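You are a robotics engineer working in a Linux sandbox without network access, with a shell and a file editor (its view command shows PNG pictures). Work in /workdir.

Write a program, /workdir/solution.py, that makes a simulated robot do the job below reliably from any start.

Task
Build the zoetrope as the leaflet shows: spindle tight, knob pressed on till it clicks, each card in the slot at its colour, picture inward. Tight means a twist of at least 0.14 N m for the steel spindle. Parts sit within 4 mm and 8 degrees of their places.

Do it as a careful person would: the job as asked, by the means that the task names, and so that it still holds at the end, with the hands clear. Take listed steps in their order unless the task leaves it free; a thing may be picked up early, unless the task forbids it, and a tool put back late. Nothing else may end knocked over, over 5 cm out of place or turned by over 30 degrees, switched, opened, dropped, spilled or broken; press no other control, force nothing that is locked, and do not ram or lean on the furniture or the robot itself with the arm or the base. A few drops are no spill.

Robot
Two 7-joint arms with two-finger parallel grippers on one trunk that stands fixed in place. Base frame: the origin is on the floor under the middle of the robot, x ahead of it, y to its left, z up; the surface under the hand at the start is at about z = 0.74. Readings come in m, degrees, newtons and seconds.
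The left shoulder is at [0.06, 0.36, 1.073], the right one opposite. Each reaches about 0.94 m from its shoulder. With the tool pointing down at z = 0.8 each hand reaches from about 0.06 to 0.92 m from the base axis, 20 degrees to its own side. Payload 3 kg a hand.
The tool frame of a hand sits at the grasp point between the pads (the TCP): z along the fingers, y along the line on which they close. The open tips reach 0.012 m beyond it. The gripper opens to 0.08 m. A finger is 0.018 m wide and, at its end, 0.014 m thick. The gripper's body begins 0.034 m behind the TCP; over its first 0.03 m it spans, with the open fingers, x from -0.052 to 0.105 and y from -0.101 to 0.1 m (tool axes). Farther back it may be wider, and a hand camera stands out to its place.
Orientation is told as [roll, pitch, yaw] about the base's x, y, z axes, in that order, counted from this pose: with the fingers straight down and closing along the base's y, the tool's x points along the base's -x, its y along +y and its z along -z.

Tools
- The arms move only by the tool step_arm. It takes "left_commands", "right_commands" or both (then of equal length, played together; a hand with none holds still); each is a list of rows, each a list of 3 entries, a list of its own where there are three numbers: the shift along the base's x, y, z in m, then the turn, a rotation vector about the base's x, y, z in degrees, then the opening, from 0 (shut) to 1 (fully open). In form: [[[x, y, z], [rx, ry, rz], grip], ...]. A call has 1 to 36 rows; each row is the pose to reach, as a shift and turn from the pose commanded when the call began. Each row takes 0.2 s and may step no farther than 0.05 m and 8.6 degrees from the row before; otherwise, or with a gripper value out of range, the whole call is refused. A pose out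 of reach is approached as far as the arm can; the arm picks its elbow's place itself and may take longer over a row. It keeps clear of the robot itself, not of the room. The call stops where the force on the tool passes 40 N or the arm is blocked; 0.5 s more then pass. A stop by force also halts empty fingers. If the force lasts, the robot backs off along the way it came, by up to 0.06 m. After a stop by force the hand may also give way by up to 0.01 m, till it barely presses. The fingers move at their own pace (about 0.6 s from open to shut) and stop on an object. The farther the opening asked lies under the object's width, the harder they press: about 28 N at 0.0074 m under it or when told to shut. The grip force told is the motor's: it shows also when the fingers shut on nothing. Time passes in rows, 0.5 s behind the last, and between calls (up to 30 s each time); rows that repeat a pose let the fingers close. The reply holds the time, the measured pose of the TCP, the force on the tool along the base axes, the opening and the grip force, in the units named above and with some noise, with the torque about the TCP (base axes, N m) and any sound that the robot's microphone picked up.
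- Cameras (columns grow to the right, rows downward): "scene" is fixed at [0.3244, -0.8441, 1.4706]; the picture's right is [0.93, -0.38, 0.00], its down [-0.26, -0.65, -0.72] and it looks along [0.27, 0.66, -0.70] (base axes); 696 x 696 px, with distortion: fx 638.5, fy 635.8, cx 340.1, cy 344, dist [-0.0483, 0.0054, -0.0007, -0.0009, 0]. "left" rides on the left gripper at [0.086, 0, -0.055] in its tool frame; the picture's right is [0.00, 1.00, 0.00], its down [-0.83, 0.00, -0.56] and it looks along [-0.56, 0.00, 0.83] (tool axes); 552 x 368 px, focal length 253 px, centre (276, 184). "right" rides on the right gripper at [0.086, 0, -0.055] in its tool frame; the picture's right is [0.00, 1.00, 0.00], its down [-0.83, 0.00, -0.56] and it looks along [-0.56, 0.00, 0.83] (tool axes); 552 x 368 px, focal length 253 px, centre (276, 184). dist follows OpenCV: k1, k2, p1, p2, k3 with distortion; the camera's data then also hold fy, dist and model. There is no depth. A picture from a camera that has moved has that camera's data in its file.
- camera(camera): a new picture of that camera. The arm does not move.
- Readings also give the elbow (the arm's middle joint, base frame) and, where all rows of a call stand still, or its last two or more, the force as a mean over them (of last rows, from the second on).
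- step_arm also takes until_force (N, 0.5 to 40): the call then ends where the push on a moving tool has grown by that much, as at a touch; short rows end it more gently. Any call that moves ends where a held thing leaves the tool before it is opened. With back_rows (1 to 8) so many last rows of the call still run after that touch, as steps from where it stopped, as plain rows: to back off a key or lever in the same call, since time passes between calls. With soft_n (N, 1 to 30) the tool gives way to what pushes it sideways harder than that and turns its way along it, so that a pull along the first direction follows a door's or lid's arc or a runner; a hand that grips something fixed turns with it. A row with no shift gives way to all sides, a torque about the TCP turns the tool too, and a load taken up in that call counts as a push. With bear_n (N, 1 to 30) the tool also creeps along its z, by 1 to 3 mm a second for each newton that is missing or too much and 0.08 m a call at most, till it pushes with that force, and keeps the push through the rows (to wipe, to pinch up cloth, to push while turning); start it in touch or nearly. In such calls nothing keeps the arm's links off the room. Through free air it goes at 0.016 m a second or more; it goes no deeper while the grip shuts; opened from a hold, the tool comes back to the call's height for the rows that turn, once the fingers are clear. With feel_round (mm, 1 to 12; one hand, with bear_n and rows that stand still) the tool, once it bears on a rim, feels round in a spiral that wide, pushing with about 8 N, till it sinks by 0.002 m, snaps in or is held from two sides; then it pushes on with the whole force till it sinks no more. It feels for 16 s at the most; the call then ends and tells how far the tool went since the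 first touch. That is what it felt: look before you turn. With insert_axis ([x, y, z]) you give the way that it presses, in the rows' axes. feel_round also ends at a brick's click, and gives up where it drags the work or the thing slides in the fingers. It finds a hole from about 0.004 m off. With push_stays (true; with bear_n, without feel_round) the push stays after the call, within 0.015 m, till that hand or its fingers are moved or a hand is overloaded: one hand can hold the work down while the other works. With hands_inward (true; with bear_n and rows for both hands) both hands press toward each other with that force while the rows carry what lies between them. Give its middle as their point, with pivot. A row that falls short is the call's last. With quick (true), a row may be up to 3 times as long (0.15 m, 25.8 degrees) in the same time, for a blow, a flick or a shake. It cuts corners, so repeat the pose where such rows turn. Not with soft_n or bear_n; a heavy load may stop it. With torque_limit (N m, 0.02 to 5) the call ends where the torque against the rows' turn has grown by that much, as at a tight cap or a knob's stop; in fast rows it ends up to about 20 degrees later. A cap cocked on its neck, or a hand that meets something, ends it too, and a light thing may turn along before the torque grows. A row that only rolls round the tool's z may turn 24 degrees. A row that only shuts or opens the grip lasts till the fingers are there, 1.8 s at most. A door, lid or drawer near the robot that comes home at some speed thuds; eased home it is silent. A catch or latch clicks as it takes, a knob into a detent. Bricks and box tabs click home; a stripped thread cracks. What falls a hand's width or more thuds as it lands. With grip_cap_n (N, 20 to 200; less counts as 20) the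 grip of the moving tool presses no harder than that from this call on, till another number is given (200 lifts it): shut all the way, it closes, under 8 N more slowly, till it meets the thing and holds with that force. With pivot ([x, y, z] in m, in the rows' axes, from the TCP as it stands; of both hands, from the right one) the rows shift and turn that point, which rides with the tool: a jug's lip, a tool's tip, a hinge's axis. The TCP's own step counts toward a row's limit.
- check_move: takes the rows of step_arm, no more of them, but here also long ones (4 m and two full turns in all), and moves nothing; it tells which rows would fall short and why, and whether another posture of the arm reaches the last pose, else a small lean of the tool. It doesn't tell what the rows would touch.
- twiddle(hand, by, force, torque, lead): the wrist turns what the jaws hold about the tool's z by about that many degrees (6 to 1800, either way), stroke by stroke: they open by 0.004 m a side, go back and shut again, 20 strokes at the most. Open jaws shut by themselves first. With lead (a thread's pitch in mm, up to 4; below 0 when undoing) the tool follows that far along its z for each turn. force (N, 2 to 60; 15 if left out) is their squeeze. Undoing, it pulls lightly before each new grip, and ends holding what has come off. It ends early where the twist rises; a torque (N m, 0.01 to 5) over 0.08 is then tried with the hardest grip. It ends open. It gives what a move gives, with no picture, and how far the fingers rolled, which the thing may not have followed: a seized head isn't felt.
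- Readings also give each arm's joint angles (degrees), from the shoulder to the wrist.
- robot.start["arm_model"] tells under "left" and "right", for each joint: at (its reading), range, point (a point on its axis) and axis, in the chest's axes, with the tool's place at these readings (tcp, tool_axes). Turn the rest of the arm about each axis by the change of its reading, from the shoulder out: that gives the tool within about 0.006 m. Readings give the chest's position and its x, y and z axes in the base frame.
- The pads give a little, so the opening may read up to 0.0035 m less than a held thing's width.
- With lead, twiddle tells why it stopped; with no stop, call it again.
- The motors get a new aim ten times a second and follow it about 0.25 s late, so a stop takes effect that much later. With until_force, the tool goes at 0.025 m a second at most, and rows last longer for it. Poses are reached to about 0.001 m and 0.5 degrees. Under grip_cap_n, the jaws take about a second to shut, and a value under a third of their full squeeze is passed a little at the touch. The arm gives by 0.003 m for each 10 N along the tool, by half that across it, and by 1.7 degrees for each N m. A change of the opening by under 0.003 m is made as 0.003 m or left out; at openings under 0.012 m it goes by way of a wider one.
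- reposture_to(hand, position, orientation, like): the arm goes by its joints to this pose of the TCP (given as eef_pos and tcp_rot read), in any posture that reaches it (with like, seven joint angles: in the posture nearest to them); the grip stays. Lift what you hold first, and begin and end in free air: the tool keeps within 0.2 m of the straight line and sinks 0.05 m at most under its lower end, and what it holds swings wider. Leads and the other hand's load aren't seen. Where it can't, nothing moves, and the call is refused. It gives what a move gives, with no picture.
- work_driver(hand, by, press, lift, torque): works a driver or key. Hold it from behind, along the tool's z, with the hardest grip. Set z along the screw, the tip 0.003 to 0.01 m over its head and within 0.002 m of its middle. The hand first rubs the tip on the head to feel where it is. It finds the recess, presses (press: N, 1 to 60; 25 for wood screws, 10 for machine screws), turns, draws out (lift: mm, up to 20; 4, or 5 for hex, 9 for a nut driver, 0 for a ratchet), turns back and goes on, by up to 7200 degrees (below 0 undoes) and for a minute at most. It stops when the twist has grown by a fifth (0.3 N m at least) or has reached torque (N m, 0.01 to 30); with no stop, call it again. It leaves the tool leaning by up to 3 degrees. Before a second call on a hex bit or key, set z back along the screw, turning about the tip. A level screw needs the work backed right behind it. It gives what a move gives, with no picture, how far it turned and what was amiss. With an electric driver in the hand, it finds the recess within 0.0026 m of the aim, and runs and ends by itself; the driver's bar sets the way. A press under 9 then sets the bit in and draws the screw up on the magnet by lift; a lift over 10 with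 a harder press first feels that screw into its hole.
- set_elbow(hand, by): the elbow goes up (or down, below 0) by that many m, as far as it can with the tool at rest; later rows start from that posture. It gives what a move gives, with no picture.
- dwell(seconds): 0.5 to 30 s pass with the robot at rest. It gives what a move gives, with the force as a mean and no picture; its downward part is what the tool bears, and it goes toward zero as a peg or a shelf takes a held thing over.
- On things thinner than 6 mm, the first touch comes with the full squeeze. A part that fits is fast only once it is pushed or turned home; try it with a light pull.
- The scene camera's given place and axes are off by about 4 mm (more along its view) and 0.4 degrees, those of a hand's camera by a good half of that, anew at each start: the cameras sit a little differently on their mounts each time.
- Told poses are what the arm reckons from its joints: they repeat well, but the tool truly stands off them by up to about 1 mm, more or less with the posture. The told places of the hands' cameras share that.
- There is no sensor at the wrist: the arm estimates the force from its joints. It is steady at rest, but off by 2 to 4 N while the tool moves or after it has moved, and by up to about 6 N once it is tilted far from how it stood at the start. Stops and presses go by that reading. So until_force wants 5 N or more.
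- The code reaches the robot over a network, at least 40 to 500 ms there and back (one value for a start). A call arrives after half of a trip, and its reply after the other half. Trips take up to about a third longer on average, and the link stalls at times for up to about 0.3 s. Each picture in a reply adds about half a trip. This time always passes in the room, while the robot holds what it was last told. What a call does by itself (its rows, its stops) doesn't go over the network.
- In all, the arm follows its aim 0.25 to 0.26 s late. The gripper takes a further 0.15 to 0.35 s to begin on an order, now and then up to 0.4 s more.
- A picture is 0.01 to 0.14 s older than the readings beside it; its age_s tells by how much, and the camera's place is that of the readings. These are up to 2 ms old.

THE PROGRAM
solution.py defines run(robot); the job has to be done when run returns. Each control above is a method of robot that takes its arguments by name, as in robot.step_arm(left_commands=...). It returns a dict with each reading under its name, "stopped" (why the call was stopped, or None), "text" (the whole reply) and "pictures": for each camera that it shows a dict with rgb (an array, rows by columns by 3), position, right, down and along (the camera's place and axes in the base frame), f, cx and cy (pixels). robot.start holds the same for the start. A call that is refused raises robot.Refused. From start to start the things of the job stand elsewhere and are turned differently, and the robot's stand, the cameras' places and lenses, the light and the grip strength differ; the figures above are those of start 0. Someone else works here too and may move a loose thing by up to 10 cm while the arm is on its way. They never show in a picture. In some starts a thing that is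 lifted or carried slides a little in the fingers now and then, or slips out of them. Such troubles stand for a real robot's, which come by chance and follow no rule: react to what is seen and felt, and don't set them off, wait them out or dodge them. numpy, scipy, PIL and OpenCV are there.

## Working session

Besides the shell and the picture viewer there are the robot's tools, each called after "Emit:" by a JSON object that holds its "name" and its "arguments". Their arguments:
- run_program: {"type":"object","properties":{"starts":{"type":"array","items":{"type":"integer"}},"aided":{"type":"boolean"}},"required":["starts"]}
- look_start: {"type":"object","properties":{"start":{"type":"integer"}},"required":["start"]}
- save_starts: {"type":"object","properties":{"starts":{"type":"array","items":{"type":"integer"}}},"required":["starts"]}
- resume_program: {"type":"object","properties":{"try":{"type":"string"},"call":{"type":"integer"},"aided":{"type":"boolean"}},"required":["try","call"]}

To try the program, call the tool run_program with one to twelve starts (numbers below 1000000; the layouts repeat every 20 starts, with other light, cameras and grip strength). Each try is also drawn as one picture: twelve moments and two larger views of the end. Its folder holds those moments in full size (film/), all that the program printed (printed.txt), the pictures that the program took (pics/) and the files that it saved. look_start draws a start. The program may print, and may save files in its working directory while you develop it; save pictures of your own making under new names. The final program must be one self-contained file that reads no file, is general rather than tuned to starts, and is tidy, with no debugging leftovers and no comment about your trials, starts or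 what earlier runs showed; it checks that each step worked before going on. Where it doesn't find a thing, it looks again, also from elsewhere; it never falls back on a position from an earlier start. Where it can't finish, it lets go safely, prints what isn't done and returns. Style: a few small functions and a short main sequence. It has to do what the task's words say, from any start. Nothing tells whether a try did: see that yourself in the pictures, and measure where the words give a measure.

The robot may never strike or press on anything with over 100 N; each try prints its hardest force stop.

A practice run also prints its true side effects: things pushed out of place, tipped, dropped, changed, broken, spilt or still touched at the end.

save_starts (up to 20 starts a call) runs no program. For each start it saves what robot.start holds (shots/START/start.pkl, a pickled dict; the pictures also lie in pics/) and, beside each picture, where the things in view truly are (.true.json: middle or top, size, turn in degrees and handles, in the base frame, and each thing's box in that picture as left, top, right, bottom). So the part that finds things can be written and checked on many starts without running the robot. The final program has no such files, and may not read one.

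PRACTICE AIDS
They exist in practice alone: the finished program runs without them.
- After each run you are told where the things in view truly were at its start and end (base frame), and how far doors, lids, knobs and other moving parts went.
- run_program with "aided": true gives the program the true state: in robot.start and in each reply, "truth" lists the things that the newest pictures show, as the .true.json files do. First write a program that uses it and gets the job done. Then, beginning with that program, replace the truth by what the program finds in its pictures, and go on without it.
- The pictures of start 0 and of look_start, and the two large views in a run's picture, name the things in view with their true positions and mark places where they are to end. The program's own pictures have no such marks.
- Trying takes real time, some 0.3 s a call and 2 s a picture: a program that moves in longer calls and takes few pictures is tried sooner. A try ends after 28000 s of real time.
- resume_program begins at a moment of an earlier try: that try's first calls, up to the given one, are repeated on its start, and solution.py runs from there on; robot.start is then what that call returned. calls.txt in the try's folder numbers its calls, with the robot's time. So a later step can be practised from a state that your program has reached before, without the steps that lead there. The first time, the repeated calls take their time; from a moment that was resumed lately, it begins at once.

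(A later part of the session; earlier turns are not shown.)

```bash
cd /workdir && cat sol/30_shapes.py sol/40_find.py
```

```text
def circle(radius, height, middle=(0.0, 0.0)):
    """Points and tangents of a level circle."""
    angle = np.linspace(0, 2 * np.pi, int(np.clip(radius * 3000, 8, 96)), endpoint=False)
    cos, sin = np.cos(angle), np.sin(angle)
    return np.c_[middle[0] + radius * cos, middle[1] + radius * sin, height + 0 * cos, -sin, cos, 0 * cos]


def line(start, end):
    """Points and tangents of a straight edge."""
    start, end = np.array(start, float), np.array(end, float)
    count = int(np.linalg.norm(end - start) / 0.002) + 1
    share = (np.arange(count)[:, None] + 0.5) / count
    return np.c_[start + share * (end - start), np.tile(unit(end - start), (count, 1))]


def slot_side(index):
    """From the dish's middle toward the dot and slot of a colour, in the dish's frame."""
    angle = np.radians(-30.0 * index)
    return np.array([np.cos(angle), np.sin(angle), 0.0])


class Turned:
    """A turned part: its profile as (radius, height) in mm from the bottom up, and further rims."""

    def __init__(self, name, width, profile, rims=()):
        self.name, self.width = name, width
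        self.profile, self.rims = np.array(profile) / 1000, np.array(rims) / 1000
        self.radius = self.profile[:, 0].max()

    def outline(self, eye):
        """The edges that show from the eye, in the part's own frame."""
        radius, height = self.profile.T
        faces = unit(np.diff(self.profile, axis=0)[:, ::-1] * [1, -1])
        reach, side = np.hypot(*eye[:2]), np.arctan2(eye[1], eye[0])
        edges = [circle(*rim) for rim in self.rims]
        for k in range(1, len(radius) - 1):
            rim = circle(radius[k], height[k])
            sight = np.c_[rim[:, :2] @ eye[:2] / radius[k] - radius[k], eye[2] - rim[:, 2]]
            sharp = faces[k - 1] @ faces[k] < 0.6
            edges.append(rim[sharp | ((sight @ faces[k - 1] > 0) != (sight @ faces[k] > 0))])
        for k in np.flatnonzero(faces[:, 0] > 0.01):
            cos = (radius[k] - faces[k, 1] / faces[k, 0] * (eye[2] - height[k])) / (reach + 1e-9)
            for angle in side + np.arccos(cos) * np.array([-1, 1]) if abs(cos) < 1 else ():
                edges.append(line(*[[r * np.cos(angle), r * np.sin(angle), z] for r, z in self.profile[k:k + 2]]))
        edges = np.vstack(edges)
        ray = edges[:, None, :3] + unit(eye - edges[:, :3])[:, None] * np.geomspace(0.001, 0.13, 40)[:, None]
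        wall = np.interp(ray[..., 2], height + 1e-7 * np.arange(len(height)), radius)
        return edges[(np.hypot(ray[..., 0], ray[..., 1]) > wall - 0.0003).all(1)]

    def hull(self):
        """Points all over the part."""
        sides = np.vstack([line([*a, 0], [*b, 0]) for a, b in zip(self.profile, self.profile[1:])])
        return np.vstack([circle(r, z)[::2, :3] for r, z in sides[::2, :2]])


class Dish:
    """The dish, told by its twelve dots and the top of its hub; its origin is under its middle."""
    name, width, radius = "dish", 0.03, 0.088

    def outline(self, eye):
        return np.vstack([circle(0.01, 0.0055, 0.056 * slot_side(k)) for k in range(12)] + [circle(0.015, 0.0295)])

    def hull(self):
        return np.vstack([circle(r, z)[:, :3] for r, z in [(0.088, 0), (0.088, 0.018), (0.07, 0.018), (0.015, 0.049)]])


class Card:
    """A card: its origin is in its top edge, y runs along that edge and the picture faces -x."""
    name, width, radius = "card", 0.002, 0.018
    sway = [[x, y, z] for y in (-0.018, 0.018) for x, z in ((-0.006, 0), (0.006, 0), (0, -0.075))]  # in a slot

    def outline(self, eye):
        face = 0.001 * np.sign(eye[0])
        edges = [line([x, -0.018, 0], [x, 0.018, 0]) for x in (-face, face)]
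        for y in (-0.018, 0.018):
            shown = (-face, face) if eye[1] / y > 1 else (face,)
            edges += [line([x, y, -0.07], [x, y, 0]) for x in shown] + [line([-face, y, 0], [face, y, 0])]
        return np.vstack(edges)

    def hull(self):
        return self.outline(np.array([-1.0, 0.0, 0.0]))[::2, :3]


class Rack:
    """The cards' rack: a board with twelve slots. Its origin is amid them, and the pictures face -x."""
    name, radius = "rack", 0.2
    slots = np.array([[x, y, 0.0] for x in (-0.099, -0.033, 0.033, 0.099) for y in (-0.072, 0.0, 0.072)])
    corners = np.array([[-0.1425, -0.125, 0], [0.1585, -0.125, 0], [0.1585, 0.125, 0], [-0.1425, 0.125, 0]])

    def outline(self, eye):
        edges = [line(slot + [x, -0.018, 0], slot + [x, 0.018, 0]) for slot in self.slots for x in (-0.0014, 0.0014)]
        for start, end in zip(self.corners, np.roll(self.corners, -1, 0)):
            levels = (0, TABLE - BOARD) if np.cross(end - start, eye - start)[2] < 0 else (0,)
            edges += [line(start + level * UP, end + level * UP) for level in levels]
        return np.vstack(edges)[::4]

    def hull(self):
        return area(self.corners[:2, 0], self.corners[1:3, 1], 0, 0.003)


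class Polygon:
    """A flat outline."""

    def __init__(self, corners):
        self.corners = np.array(corners)
        self.edges = np.vstack([line(start, end) for start, end in zip(corners, np.roll(corners, -1, 0))])[::2]

    def outline(self, eye):
        return self.edges

    def hull(self):
        return self.edges[:, :3]


FOOT = Turned("foot", 0.04, [(0, 4.5), (65, 4.5), (65, 12), (20, 24.4), (20, 34), (0, 34)], [(4.1, 34)])
SPINDLE = Turned("spindle", 0.008, [(0, -16.5), (3.9, -16.5), (3.9, -6.3), (14.1, -6.3), (14.1, 6.3), (3.9, 6.3),
                                    (3.9, 58.4), (0, 58.4)])
RING = Turned("ring", 0.024, [(0, -5), (11, -5), (12, -4), (12, 4), (11, 5), (0, 5)],
              [(4.5, -5), (4.5, 5), (11, -5), (11, 5)])
KNOB = Turned("knob", 0.024, [(0, -9), (9.4, -9), (11.8, -5.7), (11.8, 2.7), (9.6, 7.6), (0, 7.6)],
              [(4.2, -9), (9.4, -9)])
DISH, CARD, RACK = Dish(), Card(), Rack()
FALLEN = Polygon([[0, -0.018, -0.042], [0, 0.018, -0.042], [0, 0.018, 0.042], [0, -0.018, 0.042]])  # a card, any way up
SIDES = [Polygon(FALLEN.corners[[k - 1, k]]) for k in range(4)]
TABLE_EDGE = Polygon([[-0.07, 0, 0], [0.07, 0, 0]])


class Part:
    """A shape at a pose, with how well the pictures bear it out (0 to 1)."""

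    def __init__(self, shape, pos, rot=np.eye(3), score=0.0):
        self.shape, self.pos, self.rot, self.score = shape, np.array(pos, float), rot, score
        self.axis = rot[:, 2]

    def at(self, local):
        return self.pos + np.asarray(local) @ self.rot.T

    def outline(self, view):
        edges = self.shape.outline((view.eye - self.pos) @ self.rot)
        return self.at(edges[:, :3]), edges[:, 3:] @ self.rot.T


def grid(span, step):
    steps = np.arange(-round(span / step), round(span / step) + 1) * step
    return np.stack(np.meshgrid(steps, steps, [0.0], indexing="ij"), -1).reshape(-1, 3)


def scan(part, views, shifts, blur=1.5):
    """The part at that one of the shifts where the pictures' edges agree best with its outline."""
    total, seen, count = np.zeros(len(shifts)), 1e-6, 0
    for view in views:
        points, tangents = part.outline(view)
        nx, ny = view.normals(points, tangents).T
        lengths = np.linalg.norm(np.cross(tangents, unit(points - view.eye)), axis=1)
        pixels = view.project(points + shifts[:, None])
        total += (sample(view.grain(blur), pixels) * np.c_[nx * nx - ny * ny, 2 * nx * ny]).sum(2) @ lengths
        seen += sample(view.clear, pixels) @ lengths
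        count = max(count, lengths.sum())
    scores = total / (seen + 0.25 * count)
    return Part(part.shape, part.pos + shifts[scores.argmax()], part.rot, scores.max())


def nearest_edges(view, points, tangents, reach):
    """For outline points: the picture's best edge across each, its normal and its weight."""
    pixels, normals = view.project(points), view.normals(points, tangents)
    steps = np.arange(-reach - 1.5, reach + 1.6, 0.5)
    across = pixels[:, None] + steps[:, None] * normals[:, None]
    tones = sum(sample(view.lab, across + side * normals[:, None, ::-1] * [1, -1]) for side in (-1, 0, 1)) / 3
    slope = np.linalg.norm(tones[:, 4:] - tones[:, :-4], axis=2)
    tops = (slope[:, 1:-1] >= slope[:, :-2]) & (slope[:, 1:-1] > slope[:, 2:])
    merit = tops * np.sqrt(slope[:, 1:-1]) * np.exp(-(steps[3:-3] / reach) ** 2)
    pick = merit.argmax(1) + 1
    low, top, high = (slope[np.arange(len(pick)), pick + k] for k in (-1, 0, 1))
    offset = steps[pick + 2] + np.clip(0.25 * (high - low) / np.maximum(2 * top - low - high, 1e-6), -1, 1)
    weight = (merit.max(1) > 0) * np.minimum(top / 12, 1) * (sample(view.clear, pixels) > 0.99)
    return pixels + offset[:, None] * normals, normals, weight


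def fit(part, views, spread, axes=np.eye(3), calibrate=None, reaches=(6, 4, 3, 2, 2)):
    """Bring the part's outline onto the edges in the pictures.

    spread tells how far it may shift and turn along the axes; with calibrate, that arm's camera
    mount is fitted too.
    """
    spread = np.r_[spread[:3], np.radians(spread[3:]), [0.003] * 3, [0.008] * 3]
    free = np.flatnonzero(spread[:12 if calibrate else 6])

    def posed(values):
        change = np.zeros(12)
        change[free] = values * spread[free]
        if calibrate:
            calibrate.mount = change[6:]
        turn = Rotation.from_rotvec(axes @ change[3:6]).as_matrix()
        return Part(part.shape, part.pos + axes @ change[:3], turn @ part.rot)

    def misses(values):
        moved = posed(values)
        rows = [((view.project(moved.at(local)) - pixels) * normals).sum(1) * weight
                for view, local, pixels, normals, weight in matches]
        rows = np.concatenate(rows) / (0.25 * reach)
        return np.r_[np.sign(rows) * np.sqrt(np.log1p(rows ** 2)), values]

    values = np.zeros(len(free))
    for reach in reaches:
        now, matches = posed(values), []
        for view in views:
            points, tangents = now.outline(view)
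            matches.append((view, (points - now.pos) @ now.rot, *nearest_edges(view, points, tangents, reach)))
        values = least_squares(misses, values, method="lm", xtol=1e-4, ftol=1e-4).x
    return scan(posed(values), views, grid(0, 1), blur=1.0)


def turned(yaw, tilt=0.0):
    """A part's axes: its own axis tilted from the vertical toward the heading yaw."""
    return Rotation.from_euler("ZY", [yaw, tilt], degrees=True).as_matrix()


def area(xs, ys, height, step):
    return np.stack(np.meshgrid(np.arange(*xs, step), np.arange(*ys, step), [height]), -1).reshape(-1, 3)


def apart(a, b):
    """Distance on the level."""
    return np.linalg.norm((a - b)[..., :2], axis=-1)


def blurred(image, sigma):
    return cv2.GaussianBlur(np.float32(image), (0, 0), sigma)


def redness(view, sigma=2):
    return blurred(view.lab[..., 1] / (view.lab[..., 0] + 20), sigma)


def yellowness(view, sigma=2):
    return blurred((view.lab[..., 2] - 0.5 * abs(view.lab[..., 1])) / (view.lab[..., 0] + 20), sigma)


def glitter(view):
    """High where edges of all directions meet on something small and colourless."""
    grain = view.grain(1.0)
    mixed = blurred(np.linalg.norm(grain, axis=2), 5) - np.linalg.norm(blurred(grain, 5), axis=2)
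    mixed *= blurred(np.hypot(view.lab[..., 1], view.lab[..., 2]) < 16, 4)
    return mixed - blurred(mixed, 25)


def from_above(views, measure, points, rank=0.5):
    """A measure of the pictures at points in space, at that rank among the views that see each."""
    values = []
    for view in views:
        pixels = view.project(points)
        values.append(np.where(sample(view.clear, pixels) > 0.99, sample(measure(view), pixels), np.inf))
    values = np.sort(values, axis=0)
    chosen = np.int32(np.maximum(np.isfinite(values).sum(0) - 1, 0) * rank)
    return np.nan_to_num(np.take_along_axis(values, chosen[None], 0)[0], posinf=0.0)


def facing(views, point, count=3):
    """The nearest views that show a point; the nearest of all, if none does."""
    views = sorted(views, key=lambda view: np.linalg.norm(view.eye - point))
    seeing = [view for view in views if sample(view.clear, view.project(point + grid(0.01, 0.01))).mean() > 0.6]
    return seeing[:count] or views[:1]


def ranked(parts):
    return sorted(parts, key=lambda part: -part.score)


def standing(part):
    return abs(part.axis[2]) > 0.8


def refit(part, views):
    """Fit a part at rest, keeping what its rest settles."""
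    if not standing(part):
        return fit(part, views, [0.004, 0.004, 0.0007, 8, 8, 8])
    if part.shape is CARD:
        return fit(part, views, [0.003, 0.003, 0, 0, 1.5, 2], part.rot)
    if abs(part.axis[2]) < 0.9999:
        return fit(part, views, [0.004] * 3 + [4, 4, 4 * (part.shape is DISH)], reaches=(8, 6, 4, 3, 2, 2))
    return fit(part, views, [0.004, 0.004, 0, 0, 0, 4 * (part.shape in (DISH, RACK))])


def follow(part, views, span=0.006):
    """The part as the pictures show it now, if it is within a span of where it was."""
    return refit(scan(part, views, grid(span, 0.001)), views)


def tipped(part, tilt, yaw, rise):
    """A part tipped toward a heading and raised."""
    return Part(part.shape, part.pos + rise * UP, turned(yaw, tilt) @ turned(-yaw) @ part.rot)


def best_of(trials, views, span):
    """The best fit of a part near any of some poses."""
    trials = ranked(scan(trial, views, grid(span, 0.002), 2.0) for trial in trials)
    return ranked(refit(trial, views) for trial in trials[:4])[0]


def rests(shape, level):
    """The ways a small part can come to rest on a level: the height of its origin and its axes."""
    if shape is SPINDLE:
        lying = [(level + 0.015, turned(yaw, tilt)) for tilt in (78, 101) for yaw in range(0, 360, 12)]
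        return [(level + z, turned(0)) for z in (0.007, 0.017)] + lying  # its stub in a hole, or on the level
    flat = [(0.005, turned(0))] if shape is RING else [(0.009, turned(0)), (0.009, turned(0, 180))]
    return [(level + z, rot) for z, rot in flat + [(0.012, turned(yaw, 90)) for yaw in range(0, 180, 15)]]


def spot_small(shape, views, points, levels, count):
    """Finds of the spindle, ring or knob among the points, on any of the levels."""
    values = from_above(views, {SPINDLE: glitter, RING: yellowness, KNOB: redness}[shape], points)
    finds, highest = [], values.max()
    while len(finds) < count and values.max() > 0.4 * highest:
        spot, value = points[values.argmax()], values.max()
        values[apart(points, spot) < 0.02] = 0
        trials = [Part(shape, [*spot[:2], z], rot) for level in levels for z, rot in rests(shape, level)]
        finds.append(best_of(trials, facing(views, spot), 0.012))
        if shape is not SPINDLE:
            finds[-1].score *= min(1.0, value / 0.5) ** 2
    return finds


def spot_foot(views, points):
    red = from_above(views, lambda view: redness(view, 12), points)
    foot = Part(FOOT, [*points[red.argmax()][:2], TABLE])
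    views = facing(views, foot.pos)
    return follow(scan(foot, views, grid(0.051, 0.003), 2.5), views, 0.003)


def spot_dish(views, points, level):
    """The dish on a level: the place and turn at which its ring of dots shows their colours."""
    ring = np.array([0.056 * slot_side(k / 6) for k in range(72)])
    places = np.c_[points[:, :2], np.full(len(points), level + 0.0055)][:, None] + ring
    tones, weights = 0.0, 1e-6
    for view in views:
        pixels = view.project(places)
        clear = sample(view.clear, pixels)[..., None]
        tones, weights = tones + clear * sample(view.lab, pixels), weights + clear
    tones = (tones / weights)[:, (np.arange(72)[:, None] + 6 * np.arange(12)) % 72]
    tones -= tones.mean(2, keepdims=True)
    match = np.einsum("pykc,kc->py", tones, TONES - TONES.mean(0)) / (np.sqrt((tones ** 2).sum((2, 3))) + 50)
    place, turn = np.unravel_index(match.argmax(), match.shape)
    dish = Part(DISH, [*points[place][:2], level], turned(-5.0 * turn))
    return follow(dish, facing(views, dish.pos))


def spot_loose_dish(views, points):
    """The dish, flat on the table or the board or with one side up on something."""
    flats = [spot_dish(views, points, level) for level in (BOARD, TABLE)]
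    flat = ranked(flats)[0]
    if flat.score > 0.72:
        return flat
    trials = [tipped(dish, tilt, yaw, DISH.radius * np.sin(np.radians(tilt)))
              for dish in flats for tilt in (4, 9, 15, 22, 30) for yaw in range(0, 360, 30)]
    aslant = best_of(trials, facing(views, flat.pos), 0.016)
    return aslant if aslant.score > flat.score + 0.05 else flat


def spot_wood(views, points):
    """The points that lie on the wooden boards."""
    values = from_above(views, lambda view: yellowness(view, 0.7), points, rank=0.0)
    return points[values > np.percentile(values, [30, 95]).mean()]


def spot_rack(views, near):
    trials = ranked(scan(Part(RACK, [*near, BOARD], turned(yaw)), views, grid(0.2, 0.008), 4.0)
                    for yaw in range(-40, 41, 4))
    return ranked(follow(trial, views) for trial in trials[:3])[0]


def racked(rack, index):
    """A card as it stands in a slot of the rack."""
    return Part(CARD, rack.at(RACK.slots[index]) + (RACK_TOP - BOARD) * UP, rack.rot)


def slot_of(dish, colour):
    """The card of a colour as it is to stand in the dish, its picture inward."""
    side = dish.rot @ slot_side(list(COLOURS).index(colour))
    return Part(CARD, np.r_[(dish.pos + SLOT_RING * side)[:2], SEATS["card"]], turned(heading(side)))


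def leaning(card, leans):
    """An upright card at each of some leans in its slot."""
    return [Part(CARD, card.at([0.084 * np.sin(np.radians(lean)), 0, 0]), card.rot @ turned(0, lean)) for lean in leans]


def card_patch(card, view, top, bottom):
    """The tones of a card's face between two depths under its top edge."""
    across, down = np.meshgrid(np.linspace(-0.012, 0.012, 12), np.linspace(-top, -bottom, 8))
    return sample(view.lab, view.project(card.at(np.c_[0 * down.ravel(), across.ravel(), down.ravel()])))


def card_tone(card, views):
    """A card's colour, freed of the light on it by the white of its picture."""
    tones = []
    for view in facing(views, card.pos - 0.03 * UP):
        colour = np.median(card_patch(card, view, 0.01, 0.03), axis=0)
        white = np.percentile(card_patch(card, view, 0.044, 0.06)[:, 0], 75)
        tones.append((colour + [16, 0, 0]) * np.clip(102 / (white + 16), 0.8, 1.5) - [16, 0, 0])
    return np.median(tones, axis=0)


def across(card, view, measure, depths):
    """A measure of a picture at depths under a card's top edge: left of its middle, in its middle and right of it."""
    return sample(measure, view.project(card.at([[[0, y, -depth] for depth in depths] for y in (-0.01, 0, 0.01)])))


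def ball(card, view, depths=np.arange(0.038, 0.064, 0.001)):
    """How plainly the red ball of a card's picture shows on the face that is turned to the camera, and how far down."""
    left, middle, right = across(card, view, redness(view, 1), depths)
    contrast = np.maximum(middle - np.maximum(left, right).clip(0), 1e-6)
    return contrast.max(), np.average(depths, weights=contrast ** 4)


def picture_way(card, view):
    """1 if the face turned to the camera shows its picture upright, -1 if upside down, 0 if no picture shows.

    Upright, the ball is at the card's middle or lower, and the card's colour is over it and white under it.
    """
    contrast, depth = ball(card, view, np.arange(0.022, 0.064, 0.001))
    chroma = np.hypot(view.lab[..., 1], view.lab[..., 2]) / (view.lab[..., 0] + 16)
    over, under = across(card, view, chroma, (0.028, 0.056))[::2].mean(0)
    return (contrast > BALL) * np.sign(over - under + 70 * (depth - 0.042))


def name_cards(cards, views, colours):
    """Give each of the colours the key of the card that suits it."""
    tones = np.reshape([card_tone(card, views) for card in cards.values()], (-1, 1, 3))
    cost = np.linalg.norm(tones - np.reshape([COLOURS[colour] for colour in colours], (-1, 3)), axis=2)
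    return {colours[j]: list(cards)[i] for i, j in zip(*linear_sum_assignment(cost ** 2)) if cost[i, j] < 40}


def likeness(view, colour):
    """How well each pixel suits a card's colour, in light or shade (0 to 1)."""
    tones, wanted = blurred(view.lab, 1.5) + [16, 0, 0], np.add(COLOURS[colour], [16, 0, 0])
    hue = np.linalg.norm(tones[..., 1:] / tones[..., :1] - wanted[1:] / wanted[0], axis=2)
    shade = np.log(tones[..., 0] / wanted[0]) + 0.08
    return np.float32(np.exp(-(hue / (0.12 + 0.3 * np.hypot(*wanted[1:]) / wanted[0])) ** 2 - (shade / 0.4) ** 2))


def card_end(card, way):
    """A loose card with its origin in the end that points one way."""
    rot = card.rot if card.axis @ way > 0 else card.rot * [1, -1, -1]
    return Part(CARD, card.pos + 0.042 * rot[:, 2], rot)


def spot_gripped(arm, part, view, swivel):
    """A part in its own hand's picture and tool frame, near where a swivel between the pads and a slide put it."""
    part = arm.carried(Part(part.shape, turned(0, swivel) @ part.pos, turned(0, swivel) @ part.rot))
    part = scan(part, [view], np.arange(0.002, -0.015, -0.0005)[:, None] * UP, 1.0)
    return arm.in_tool(fit(part, [view], [0.0007, 0.0003, 0.002, 0.3, 1, 0], arm.axes, reaches=(4, 3, 2, 2)))


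def spot_held(arm, views):
    """The card that hangs from an arm's fingers, its x away from the cameras."""
    rot, shifts = turned(-90 * arm.sign), grid(0.018, 0.0015)[:, [0, 2, 1]] @ arm.axes.T
    tilts = [Rotation.from_rotvec(arm.axes[:, 1] * tilt, degrees=True).as_matrix() for tilt in range(-30, 31, 3)]
    trials = [scan(Part(FALLEN, arm.tcp - 0.036 * tilt @ UP, tilt @ rot), views, shifts) for tilt in tilts]
    return fit(ranked(trials)[0], views, [0.002, 0.0003, 0.002, 0, 2, 0], arm.axes)


def falls():
    """The ways a fallen card can rest: the level under it, the height of its middle and its axes."""
    tilts = [(lean, 0) for lean in (35, 55, 72, 90)] + [(lean, side) for lean in (0, 17) for side in (-18, 0, 18)]
    tilts = [(level, *tilt) for level in (TABLE, BOARD, 0.804) for tilt in tilts] + [(TABLE, 30, 90), (TABLE, 60, 90)]
    for level, *tilt in tilts:
        for yaw in range(0, 360, 15):
            rot = Rotation.from_euler("ZYX", [yaw, *tilt], degrees=True).as_matrix()
            yield level, level + abs(rot[2]) @ [0.001, 0.018, 0.042], rot


def spot_fallen(views, middle, span, colour, dish):
    """The best find of a card within a span of a place, by its outline and by the colour of its plain ends."""
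    maps = {view: np.dstack([likeness(view, colour) * view.clear, view.clear]) for view in views}
    ends, shifts = [[0, y, z] for y in (-0.01, 0.01) for z in (-0.035, 0.035)], grid(span, 0.006)
    fronts = lambda card: [view for view in views if abs(unit(view.eye - card.pos) @ card.rot[:, 0]) > 0.25]

    def suits(card, shifts=grid(0, 1)):
        values = [sample(maps[view], view.project(card.at(ends) + shifts[:, None])).mean(1) for view in fronts(card)]
        like, seen = sum(values, np.zeros((len(shifts), 2))).T
        return like / (seen + 0.3)

    trials = [Part(FALLEN, middle)]
    for level, height, rot in falls():
        card = Part(FALLEN, [*middle[:2], height], rot)
        near = shifts[(suits(card, shifts) > 0.25) & ((level <= BOARD) | (apart(middle + shifts, dish.pos) < 0.09))]
        if len(near):
            trials.append(scan(card, fronts(card), near, 3.0))
            trials[-1].score *= np.sqrt(suits(trials[-1])[0])
    finds = [fit(card, views, [0.006] * 3 + [8] * 3, reaches=(8, 6, 4, 3, 2)) for card in ranked(trials)[:12]]
    for card in finds:  # one side may be hidden
        sides = sorted(scan(Part(side, card.pos, card.rot), fronts(card), grid(0, 1), 1.0).score for side in SIDES)
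        card.score = (sides[1] + np.mean(sides)) / 2 * np.sqrt(suits(card)[0])
    return ranked(finds)[0]
```

```bash
cd /workdir && cat sol/50_bench.py sol/60_hands.py
```

```text
Grip = namedtuple("Grip", "pos ang gap width")
SURE = {FOOT: 0.45, SPINDLE: 0.38, RING: 0.35, KNOB: 0.35, DISH: 0.42, CARD: 0.4, RACK: 0.3, FALLEN: 0.25,
        TABLE_EDGE: 0.55}  # the scores from which things count as seen
HOLD = {FOOT: (0.036, 0.07), SPINDLE: (0.037, 0.026), RING: (0.0085, 0.036), KNOB: (0.009, 0.036),
        DISH: (0.022, 0.05), CARD: (-0.006, 0.022)}  # the TCP's height over an upright part's origin; the opening


class Bench:
    """The robot and what it knows of the table."""

    def __init__(self, robot):
        self.robot, self.left, self.right = robot, Arm(robot, "left"), Arm(robot, "right")
        self.arms = (self.left, self.right)
        self.foot = self.dish = self.rack = self.wood = self.edge = None
        self.guesses, self.cards, self.fallen, self.built, self.searches = {}, {}, {}, [], 0
        self.doubted = np.zeros(3)

    def other(self, arm):
        return self.left if arm is self.right else self.right

    def arm_for(self, point):
        """The arm on that side of the table, with the other one out of its way."""
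        across = point[1] > 0.13 or point[1] > 0 and self.right.spare(point + 0.2 * UP) < 0
        return self.use(self.left if across else self.right)

    def use(self, arm):
        idle = self.other(arm)
        if abs(idle.pos[1]) < 0.3 or idle.pos[0] > 0.42:
            idle.park()
        return arm

    def nearest(self):
        """The arm that is nearer to the work."""
        return min(self.arms, key=lambda arm: apart(arm.pos, self.foot.pos))

    def placed(self):
        """The cards that stand in the dish."""
        return [slot_of(self.dish, colour) for colour in COLOURS if colour in self.built]

    def upright_cards(self):
        return self.placed() + [racked(self.rack, index) for index in self.cards.values()]

    def obstacles(self, *but):
        """Points on everything that stands about, but for some shapes."""
        parts = [self.foot, self.dish, self.rack, *[finds[0] for finds in self.guesses.values() if finds]]
        if "spindle" in self.built:
            parts.append(Part(SPINDLE, [*self.foot.pos[:2], SEATS["spindle"]]))
        parts = [part for part in parts if part.shape not in but] + self.upright_cards()
        return np.vstack([self.wood] + [part.at(part.shape.hull()) for part in parts])

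    def remoteness(self, place):
        """By how much the foot would stand too far there for the hands to work all round it."""
        return max(0.097 - self.left.spare(place + 0.14 * UP), 0.07 - self.right.spare(place + 0.14 * UP))


def sweep(arm, xs, ys, attempt):
    """Pictures from a grid of places over the table, which differ from one attempt to the next."""
    views = []
    for row, y in enumerate(ys):
        for x in xs[::1 - 2 * (row % 2)]:
            arm.go(np.array([x + 0.02 * attempt, y + 0.04 * attempt, 0.99]), [15 * attempt * arm.sign], 0.0)
            views.append(arm.look())
    return views


def spot_loose(bench, shape, views, places, count):
    """Finds of a small part at the places beside the dish or in the mounted dish; the best first."""
    for part in [bench.dish] if shape is SPINDLE else [bench.dish, bench.foot]:
        places = places[apart(places, part.pos) > part.shape.radius + 0.003 + abs(part.pos[2] - BOARD) / 2]
    finds = spot_small(shape, views, places, (TABLE, BOARD), count)
    if shape is SPINDLE:  # it may have fallen into the foot's hole
        loose = Part(SPINDLE, [*bench.foot.pos[:2], SEATS["spindle"] + THREAD])
        finds.append(best_of([tipped(loose, 12, yaw, 0) for yaw in range(0, 360, 30)], facing(views, loose.pos), 0.008))
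    if "dish" in bench.built:
        floor = np.vstack([circle(radius, 0.014)[:, :3] for radius in np.arange(0.026, 0.06, 0.003)])
        for find in spot_small(shape, views, bench.dish.at(floor), [SEATS["dish"] + 0.005], 3):
            finds.append(Part(shape, find.pos, find.rot, 0.65 * find.score))  # the dots look much like a knob
    return ranked(finds)


def survey_parts(bench, attempt=0):
    """Look over the table for the foot and for the parts that are still loose."""
    arm = bench.use(bench.right)
    xs = (0.44, 0.62) if attempt < 2 else (0.28, 0.44, 0.6)
    views = sweep(arm, xs, (-0.49, -0.27, -0.05), attempt)
    if "dish" in bench.built:
        bench.dish = spot_dish(views, area((0.44, 0.84), (-0.25, 0.25), 0, 0.005), SEATS["dish"])
    else:
        bench.foot = spot_foot(views, area((0.42, 0.88), (-0.3, 0.25), BOARD, 0.005))
        bench.dish = spot_loose_dish(views, area((0.42, 0.86), (-0.64, 0.16), 0, 0.006))
    if not arm.mount.any():
        fit(bench.dish, views, [0.004, 0.004, 0, 0, 0, 3], calibrate=arm)
    bench.wood = spot_wood(views, area((0.38, 0.9), (-0.66, 0.3), BOARD, 0.002))
    places = area((xs[0] - 0.05, 0.82), (-0.62, 0.16 + 0.04 * attempt), 0.76, 0.002)
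    bench.guesses = {shape: spot_loose(bench, shape, views, places, 6)
                     for shape in (SPINDLE, RING, KNOB) if shape.name not in bench.built}


def survey_cards(bench):
    """Look over the rack and tell the cards that are still in it by their colours."""
    x, y = bench.rack.pos[:2] if bench.rack else (0.66, 0.32)
    views = sweep(bench.use(bench.left), (x - 0.17, min(x - 0.01, 0.72)), (y + 0.08, y - 0.12), bench.searches % 3)
    rack, bench.searches = spot_rack(views, (x, y)), bench.searches + 1
    if rack.score < SURE[RACK]:
        raise Mishap("the rack is not to be seen")
    cards = [follow(racked(rack, k), facing(views, racked(rack, k).pos), 0.004) for k in range(12)]
    cards = {k: card for k, card in enumerate(cards) if card.score > SURE[CARD]}
    bench.rack, bench.cards = rack, name_cards(cards, views, [name for name in COLOURS if name not in bench.built])


def survey(bench):
    for attempt in range(3):
        survey_parts(bench, attempt)
        if bench.foot.score > SURE[FOOT] and bench.dish.score > SURE[DISH]:
            break
    else:
        raise Mishap("the foot or the dish is not to be seen")
    survey_cards(bench)


def inspect(bench, guess):
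    """Look at a loose part from two sides. Returns what is found near there, and the pictures."""
    arm, middle = bench.arm_for(guess.pos), np.r_[guess.pos[:2], np.clip(guess.pos[2], 0.765, 0.81)]
    arm.gap = 0.08
    yaw = heading(middle - arm.shoulder)
    views = [arm.look_at(middle, yaw + side, -10, 0.19) for side in (-35, 35)]
    if guess.shape is DISH:
        finds = [spot_loose_dish(views, middle + grid(0.12, 0.005))]
    else:
        finds = spot_loose(bench, guess.shape, views, np.r_[middle[:2], 0.765] + grid(0.12, 0.002), 3)
    return finds[0] if finds else Part(guess.shape, middle), views


def locate(bench, shape):
    """Find a loose part and measure it from close by; search the table anew if it has gone."""
    for attempt in range(3):
        for guess in [bench.dish] if shape is DISH else bench.guesses[shape][:attempt + 1]:
            for _ in range(2):
                part, views = inspect(bench, guess)
                if part.score > SURE[shape] and apart(part.pos, guess.pos) < 0.025:
                    remember(bench, part)
                    return part, views
                guess = part if part.score > SURE[shape] else guess
        survey_parts(bench, attempt + 1)
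    raise Mishap(f"the {shape.name} is not to be found")


def remember(bench, part):
    if part.shape is FOOT:
        bench.foot = part
    elif part.shape is DISH:
        bench.dish = part
    elif part.shape is not CARD:
        bench.guesses[part.shape] = [part]


def see_base(bench, view):
    """Measure where the work stands: by its foot, or by its dish once that is on. Tells whether it is seen."""
    on = "dish" in bench.built
    cards = bench.placed() + [arm.carried() for arm in bench.arms if arm.held and arm.held.shape is CARD]
    view = view.without([card.at(CARD.sway) for card in cards])
    base = follow(bench.dish if on else bench.foot, [view])
    if base.score < SURE[base.shape] or on and not dots_agree(base, view):
        places = bench.foot.pos + 0.02 * UP + grid(0.13, 0.004)
        base = spot_dish([view], places, SEATS["dish"]) if on else spot_foot([view], places)
    if base.score > SURE[base.shape]:
        bench.foot = Part(FOOT, [*base.pos[:2], TABLE])
        remember(bench, base)
    return base.score > SURE[base.shape]


def find_base(bench):
    """Look for the work with a free hand, from afar and from several sides, and then from close by."""
    arm = bench.use(bench.left if bench.right.held else bench.right)
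    for side in (0, -40, 40):
        yaw = heading(bench.foot.pos - arm.shoulder) + side
        look = lambda distance: arm.look_at(bench.foot.pos + 0.04 * UP, yaw, 10, distance)
        if see_base(bench, look(0.33)) and see_base(bench, look(0.24)):
            return
    raise Mishap("the work is not to be found")


def watch_base(bench, view):
    """Make sure by a picture that the work still stands where it did. Returns its axis."""
    old = bench.foot
    if not see_base(bench, view):
        find_base(bench)
        raise Mishap("the work was out of sight")
    if apart(bench.foot.pos, old.pos) > 0.004:
        raise Mishap("the work has moved")
    return bench.foot.pos * [1, 1, 0]


def dots_agree(dish, view):
    """Whether the dots show their colours where the dish's turn puts them."""
    pixels = view.project(dish.at([0.056 * slot_side(k) + 0.0055 * UP for k in range(12)]))
    seen = sample(view.clear, pixels) > 0.99
    tones = sample(view.lab, pixels)
    misfit = lambda turn: np.median(np.linalg.norm((tones - np.roll(TONES, turn, 0))[seen, 1:], axis=1))
    return seen.sum() > 3 and min(range(12), key=misfit) == 0


def calibrate(bench, arm):
    """Fit the mount of an arm's camera to pictures of the foot from several sides and heights."""
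    bench.use(arm)
    arm.gap, views = 0.08, []
    for shift, height, turn in [(-0.08, 0.9, -70), (0.08, 0.9, -70), (0, 0.83, -70), (0, 0.86, 20),
                                (0, 0.83, 110), (0, 0.92, 110)]:
        yaw = arm.easy_yaw(bench.foot.pos) + turn * arm.sign
        arm.go(bench.foot.pos * [1, 1, 0] + [0, shift * arm.sign, height], [yaw], over=0.83 if views else 0.92)
        views.append(arm.look())
    before = arm.mount
    bench.foot = spot_foot(views[-2:], bench.foot.pos + 0.02 * UP + grid(0.13, 0.005))
    foot = fit(bench.foot, views, [0.01, 0.01, 0, 0, 0, 0], calibrate=arm, reaches=(12, 8, 5, 3, 2, 2))
    singles = [follow(foot, [view]) for view in views]
    if any(single.score < SURE[FOOT] or apart(single.pos, foot.pos) > 0.001 for single in singles):
        arm.mount = before
        raise Mishap("the pictures of the foot disagree")
    bench.foot = foot


def clearance(cloud, pos, ang, gap):
    """How near the hand comes to the points, at a pose."""
    boxes = [((-0.03, -0.1, -0.12), (0.03, 0.1, -0.034)), ((-0.052, -0.02, -0.073), (-0.03, 0.02, -0.038)),
             ((0.03, -0.015, -0.07), (0.105, 0.015, -0.04)), ((-0.055, -0.055, -0.25), (0.055, 0.055, -0.1)),
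             ((-0.009, gap / 2, -0.008), (0.009, gap / 2 + 0.014, 0.012)),
             ((-0.011, gap / 2, -0.034), (0.011, gap / 2 + 0.028, -0.008))]
    local = (cloud[(cloud[:, 2] > pos[2] - 0.012) & (apart(cloud, pos) < 0.22)] - pos) @ frame(*ang)
    local[:, 1] = abs(local[:, 1])
    outside = [np.maximum(np.array(low) - local, local - np.array(high)).max(1) for low, high in boxes]
    return np.min(outside, initial=0.1)


def grips(arm, part):
    """The ways to take a part from where it rests."""
    shape, (rise, gap), easy = part.shape, HOLD[part.shape], arm.easy_yaw(part.pos)
    if shape is CARD:
        angles = [Rotation.from_matrix(part.rot @ turned(side)).as_euler("ZYX", degrees=True) for side in (-90, 90)]
        return [Grip(part.at(rise * UP), (wrapped(yaw, easy), *tilt), gap, shape.width) for yaw, *tilt in angles]
    if standing(part):
        pos = part.at((rise if part.axis[2] > 0 else -0.012) * UP)
        if arm.spare(pos) < 0.02:
            return [Grip(pos, (heading(pos - arm.shoulder), -25, 0), gap, shape.width)]
        yaws = arm.sign * np.arange(-75, 106, 15)
        leans = [np.degrees(np.arctan(part.axis @ turned(yaw) / part.axis[2])) for yaw in yaws]
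        return [Grip(pos, (yaw, pitch, -roll), gap, shape.width) for yaw, (pitch, roll, _) in zip(yaws, leans)]
    if shape is SPINDLE:
        slope = np.degrees(np.arcsin(part.axis[2]))
        angles = [(wrapped(heading(part.axis) - 90 * side, easy), 0, slope * side) for side in (1, -1)]
        return [Grip(part.pos - 0.0172 * frame(*ang)[:, 2], ang, 0.025, 0.014) for ang in angles]
    level = unit(part.axis * [1, 1, 0])
    return [Grip(part.pos + 0.004 * UP + shift * level, (wrapped(heading(level) + side, easy), -8, 0), gap, shape.width)
            for shift in (0, -0.003, 0.003, -0.006, 0.006) for side in (0, 180)]


def safest_grip(bench, arm, part):
    """Which of the grips keeps the hand clear of things, with its wrist at ease and its slim side ahead."""
    cloud = bench.obstacles(part.shape)
    cloud = cloud[apart(cloud, part.pos) > part.shape.radius + 0.002]

    def merit(grip):
        strain = max(abs(grip.ang[0] - arm.easy_yaw(grip.pos)) - 150, 0) + 0.1 * abs(grip.ang[0])
        return min(clearance(cloud, *grip[:3]), 0.007) - 0.0001 * strain - 0.3 * apart(grip.pos, part.pos)

    return int(np.argmax([merit(grip) for grip in grips(arm, part)]))


def shut_on(arm, part, width):
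    """Close the fingers on a part and make sure that it is between them."""
    arm.jaws(0.0)
    if not width - max(0.0012, 0.15 * width) < arm.width < width + 0.003:
        raise Mishap(f"the fingers missed the {part.shape.name}")
    arm.held, arm.looks, arm.grip_width = arm.in_tool(part), None, arm.width


def grasp(arm, part, grip, lift=0.06):
    """Go to a grip from over it, or from beyond a card's end; take the part and lift it."""
    back = part.axis if part.shape is CARD or part.axis[2] > 0.85 else UP
    arm.free(grip.pos + 0.028 * back, [wrapped(grip.ang[0], arm.ang[0]), *grip.ang[1:]])
    if arm.touch(grip.pos, 7):
        if (arm.tcp - grip.pos) @ back > 0.003:
            raise Mishap(f"the fingers met something before the {part.shape.name}")
        arm.move(arm.pos + 0.001 * back)
    shut_on(arm, part, grip.width)
    regard(arm)
    arm.plan(arm.pos + 0.02 * UP, step=0.01).free(arm.pos + lift * UP)


def pick(bench, arm, part, views):
    """Take a part with its safest grip, after a last look from right over it; or first move the dish off it."""
    choice = safest_grip(bench, arm, part)
    grip = grips(arm, part)[choice]
    if part.shape is KNOB and part.pos[2] < 0.79 and clearance(bench.dish.at(DISH.hull()), *grip[:3]) < 0:
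        shove_work(bench, part)
        return find_base(bench)
    arm.go(grip.pos + 0.045 * UP, grip.ang, grip.gap)
    view = arm.look()
    here, about = (scan(part, [view], grid(span, 0.001)).score for span in (0.003, 0.02))
    if here < max(0.5 * SURE[part.shape], 0.65 * about) and apart(part.pos, bench.doubted) > 0.003:
        bench.doubted = part.pos  # found there again, it is only half hidden from here
        raise Mishap(f"the {part.shape.name} is no longer where it was")
    part = refit(part, views + [view])
    grasp(arm, part, grips(arm, part)[choice])


def holder(bench):
    """The arm that has a part between its fingers, if any."""
    for arm in bench.arms:
        if arm.held and arm.width < 0.5 * arm.grip_width:
            arm.held = None
    return next((arm for arm in bench.arms if arm.held), None)


def regard(arm, view=None):
    """Follow a slide or swivel of the held part in the fingers, by how its look has changed since they shut on it."""
    if arm.held.shape is CARD:  # its own hand sees it edge on
        return
    before, view = arm.looks or arm.held, view or arm.look()
    now = spot_gripped(arm, before, view, 0)
    if arm.looks and now.shape is SPINDLE and standing(before) and now.score < 0.45:
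        swivelled = ranked(spot_gripped(arm, before, view, swivel) for swivel in range(-80, 81, 4))[0]
        now = swivelled if swivelled.score > now.score + 0.06 else now
    if arm.looks and (np.linalg.norm(now.pos - before.pos) > 0.001 or np.linalg.norm(now.axis - before.axis) > 0.04):
        arm.held = Part(now.shape, arm.held.pos + now.pos - before.pos, now.rot @ before.rot.T @ arm.held.rot)
        arm.looks = now
    arm.looks = arm.looks or now


def show_card(bench, arm):
    """Let the other hand see how a card sits in the fingers, and on which face and end its picture is."""
    for yaw in (0, 180 * arm.sign):
        bench.use(arm).go(np.array([0.5, -0.12 * arm.sign, 1.0]), [yaw], over=1.0)
        views = [bench.other(arm).look_at(arm.tcp - 0.035 * UP, -side * arm.sign, -40, 0.27) for side in (65, 85)]
        card = spot_held(arm, views)
        if card.score < SURE[CARD]:
            raise Mishap("the held card is not to be seen")
        end = card_end(card, UP)
        way = picture_way(end, views[1])
        arm.held = arm.in_tool(end if way > 0 else card_end(card, -UP))  # upside down, a finger may hide the ball
        if way:
            return


def release(arm, gap, back):
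    """Open the fingers and draw the hand back along itself."""
    arm.jaws(gap)
    arm.held = None
    arm.plan(arm.pos - 0.015 * arm.axes[:, 2], step=0.008).free(arm.pos - back * arm.axes[:, 2])


def free_place(bench, arm, ang, gap, near):
    """A place on the table, near a point, where the hand has room at an orientation."""
    cloud = bench.obstacles(arm.held.shape)[::3]
    places = area((0.45, 0.7), (-0.55, 0.2), TABLE + 0.014, 0.025)
    room = [min(clearance(cloud, place, ang, gap), apart(cloud, place).min() - 0.04, 0.02) for place in places]
    return places[np.argmax(np.array(room) - 0.01 * apart(places, near))]


def lay_flat(bench, arm):
    """Set a ring or knob that was taken on its edge down aslant, so that it settles on its face."""
    ang = (170 * arm.sign, 44, 0)
    place = free_place(bench, arm, ang, 0.05, arm.shoulder + [0.42, 0.2 * arm.sign, 0])
    arm.free(arm.above(0.99))
    arm.swing(np.r_[place[:2], 0.99], ang)
    arm.free(place + 0.03 * UP)
    arm.move(place - 0.004 * UP, step=0.002, until_force=5)
    arm.move(arm.pos + 0.001 * UP)
    remember(bench, arm.carried())
    release(arm, 0.045, 0.07)
    arm.free(arm.above(0.92))


def put_down(bench, name):
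    """Let go of a held part on a free place of the table."""
    arm = holder(bench)
    if arm:
        place = free_place(bench, bench.use(arm), [0], 0.06, arm.shoulder + [0.42, 0, 0])
        arm.go(place + 0.09 * UP, [0], over=0.98)
        arm.touch(place)
        remember(bench, arm.carried())
        bench.fallen[name] = place
        release(arm, arm.width + 0.02, 0.1)


def hand_over(bench, giver):
    """Pass a lying spindle or an upturned knob or card to the other hand, which takes it from its top."""
    taker, shape, sign = bench.other(giver), giver.held.shape, giver.sign
    if shape is SPINDLE:
        giving, taking = (0 if giver.held.axis[1] * sign > 0 else 180 * sign, 0, 0), (-90 * sign, -102, 0)
    else:
        giving, taking = (0, 0, 90 * sign), (0, 0, -90 * sign) if shape is CARD else (90 * sign, 90, 0)
    rise, gap = HOLD[shape]
    bench.use(giver).go(np.array([0.5, -0.02 * sign, 1.04]), giving, over=1.0)
    regard(giver)
    way = frame(*taking)[:, 2]
    part = giver.carried()
    taker.park()
    taker.swing(part.at(rise * UP) - 0.14 * way, taking)
    taker.free(part.at(rise * UP) - 0.04 * way, gap=gap)
    if taker.touch(part.at(rise * UP), 7):
        taker.free(taker.pos - 0.09 * way)
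        raise Mishap(f"the other hand bumped into the {shape.name}")
    try:
        shut_on(taker, part, shape.width)
    except Mishap:
        release(taker, gap, 0.09)
        raise
    regard(taker)
    release(giver, 0.045, 0.06)
    giver.free(giver.pos - [0, 0.1 * sign, 0])
    giver.park()
    taker.swing(np.array([0.5, 0.04 * sign, 1.04]), [0])


def fetch(bench, shape):
    """Get a part into a hand, the right way up. Returns that arm."""
    for _ in range(6):
        arm = holder(bench)
        if arm is None:
            part, views = locate(bench, shape)
            pick(bench, views[0].arm, part, views)
        elif arm.held.axis[2] < -0.8:
            return bench.use(arm)
        elif shape is SPINDLE or arm.held.axis[2] > 0.8:
            hand_over(bench, arm)
        else:
            lay_flat(bench, arm)
    raise Mishap(f"the {shape.name} does not come the right way up")


def upright(arm, yaw):
    """The tool's orientation at which the held part stands upright."""
    return yaw, np.degrees(np.arctan2(arm.held.axis[0], -arm.held.axis[2])), 0.0


def carry(arm, goal, yaw, over=0.92):
    """Bring the held part's origin to a point, upright."""
    ang = upright(arm, yaw)
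    arm.go(goal - frame(*ang) @ arm.held.pos, ang, over=over)


def lower(arm, goal, yaw, entry, slack):
    """Lower the held part from just over its entry to the goal, feeling for the hole if it stands on a rim.

    Tells whether it has come to rest on something, within the slack over the goal.
    """
    carry(arm, np.r_[goal[:2], entry + 0.008], yaw)
    arm.free(arm.pos + (goal - arm.carried().pos) * [1, 1, 0])
    above = lambda: arm.carried().pos[2] - goal[2]
    rests = arm.touch(arm.pos - above() * UP)
    for force in (6, 9) if arm.held.shape is CARD else (6,):  # rubbing on the way in may be taken for a touch
        if above() > slack:
            rests = arm.touch(arm.pos - above() * UP, force)
    if above() > slack and arm.held.shape is not CARD:
        arm.move(hold=2, bear_n=8, feel_round=4)
        arm.pos = arm.tcp
        rests = arm.touch(arm.pos - above() * UP)
    if above() > slack:
        raise Mishap(f"the {arm.held.shape.name} does not go in")
    return rests
```

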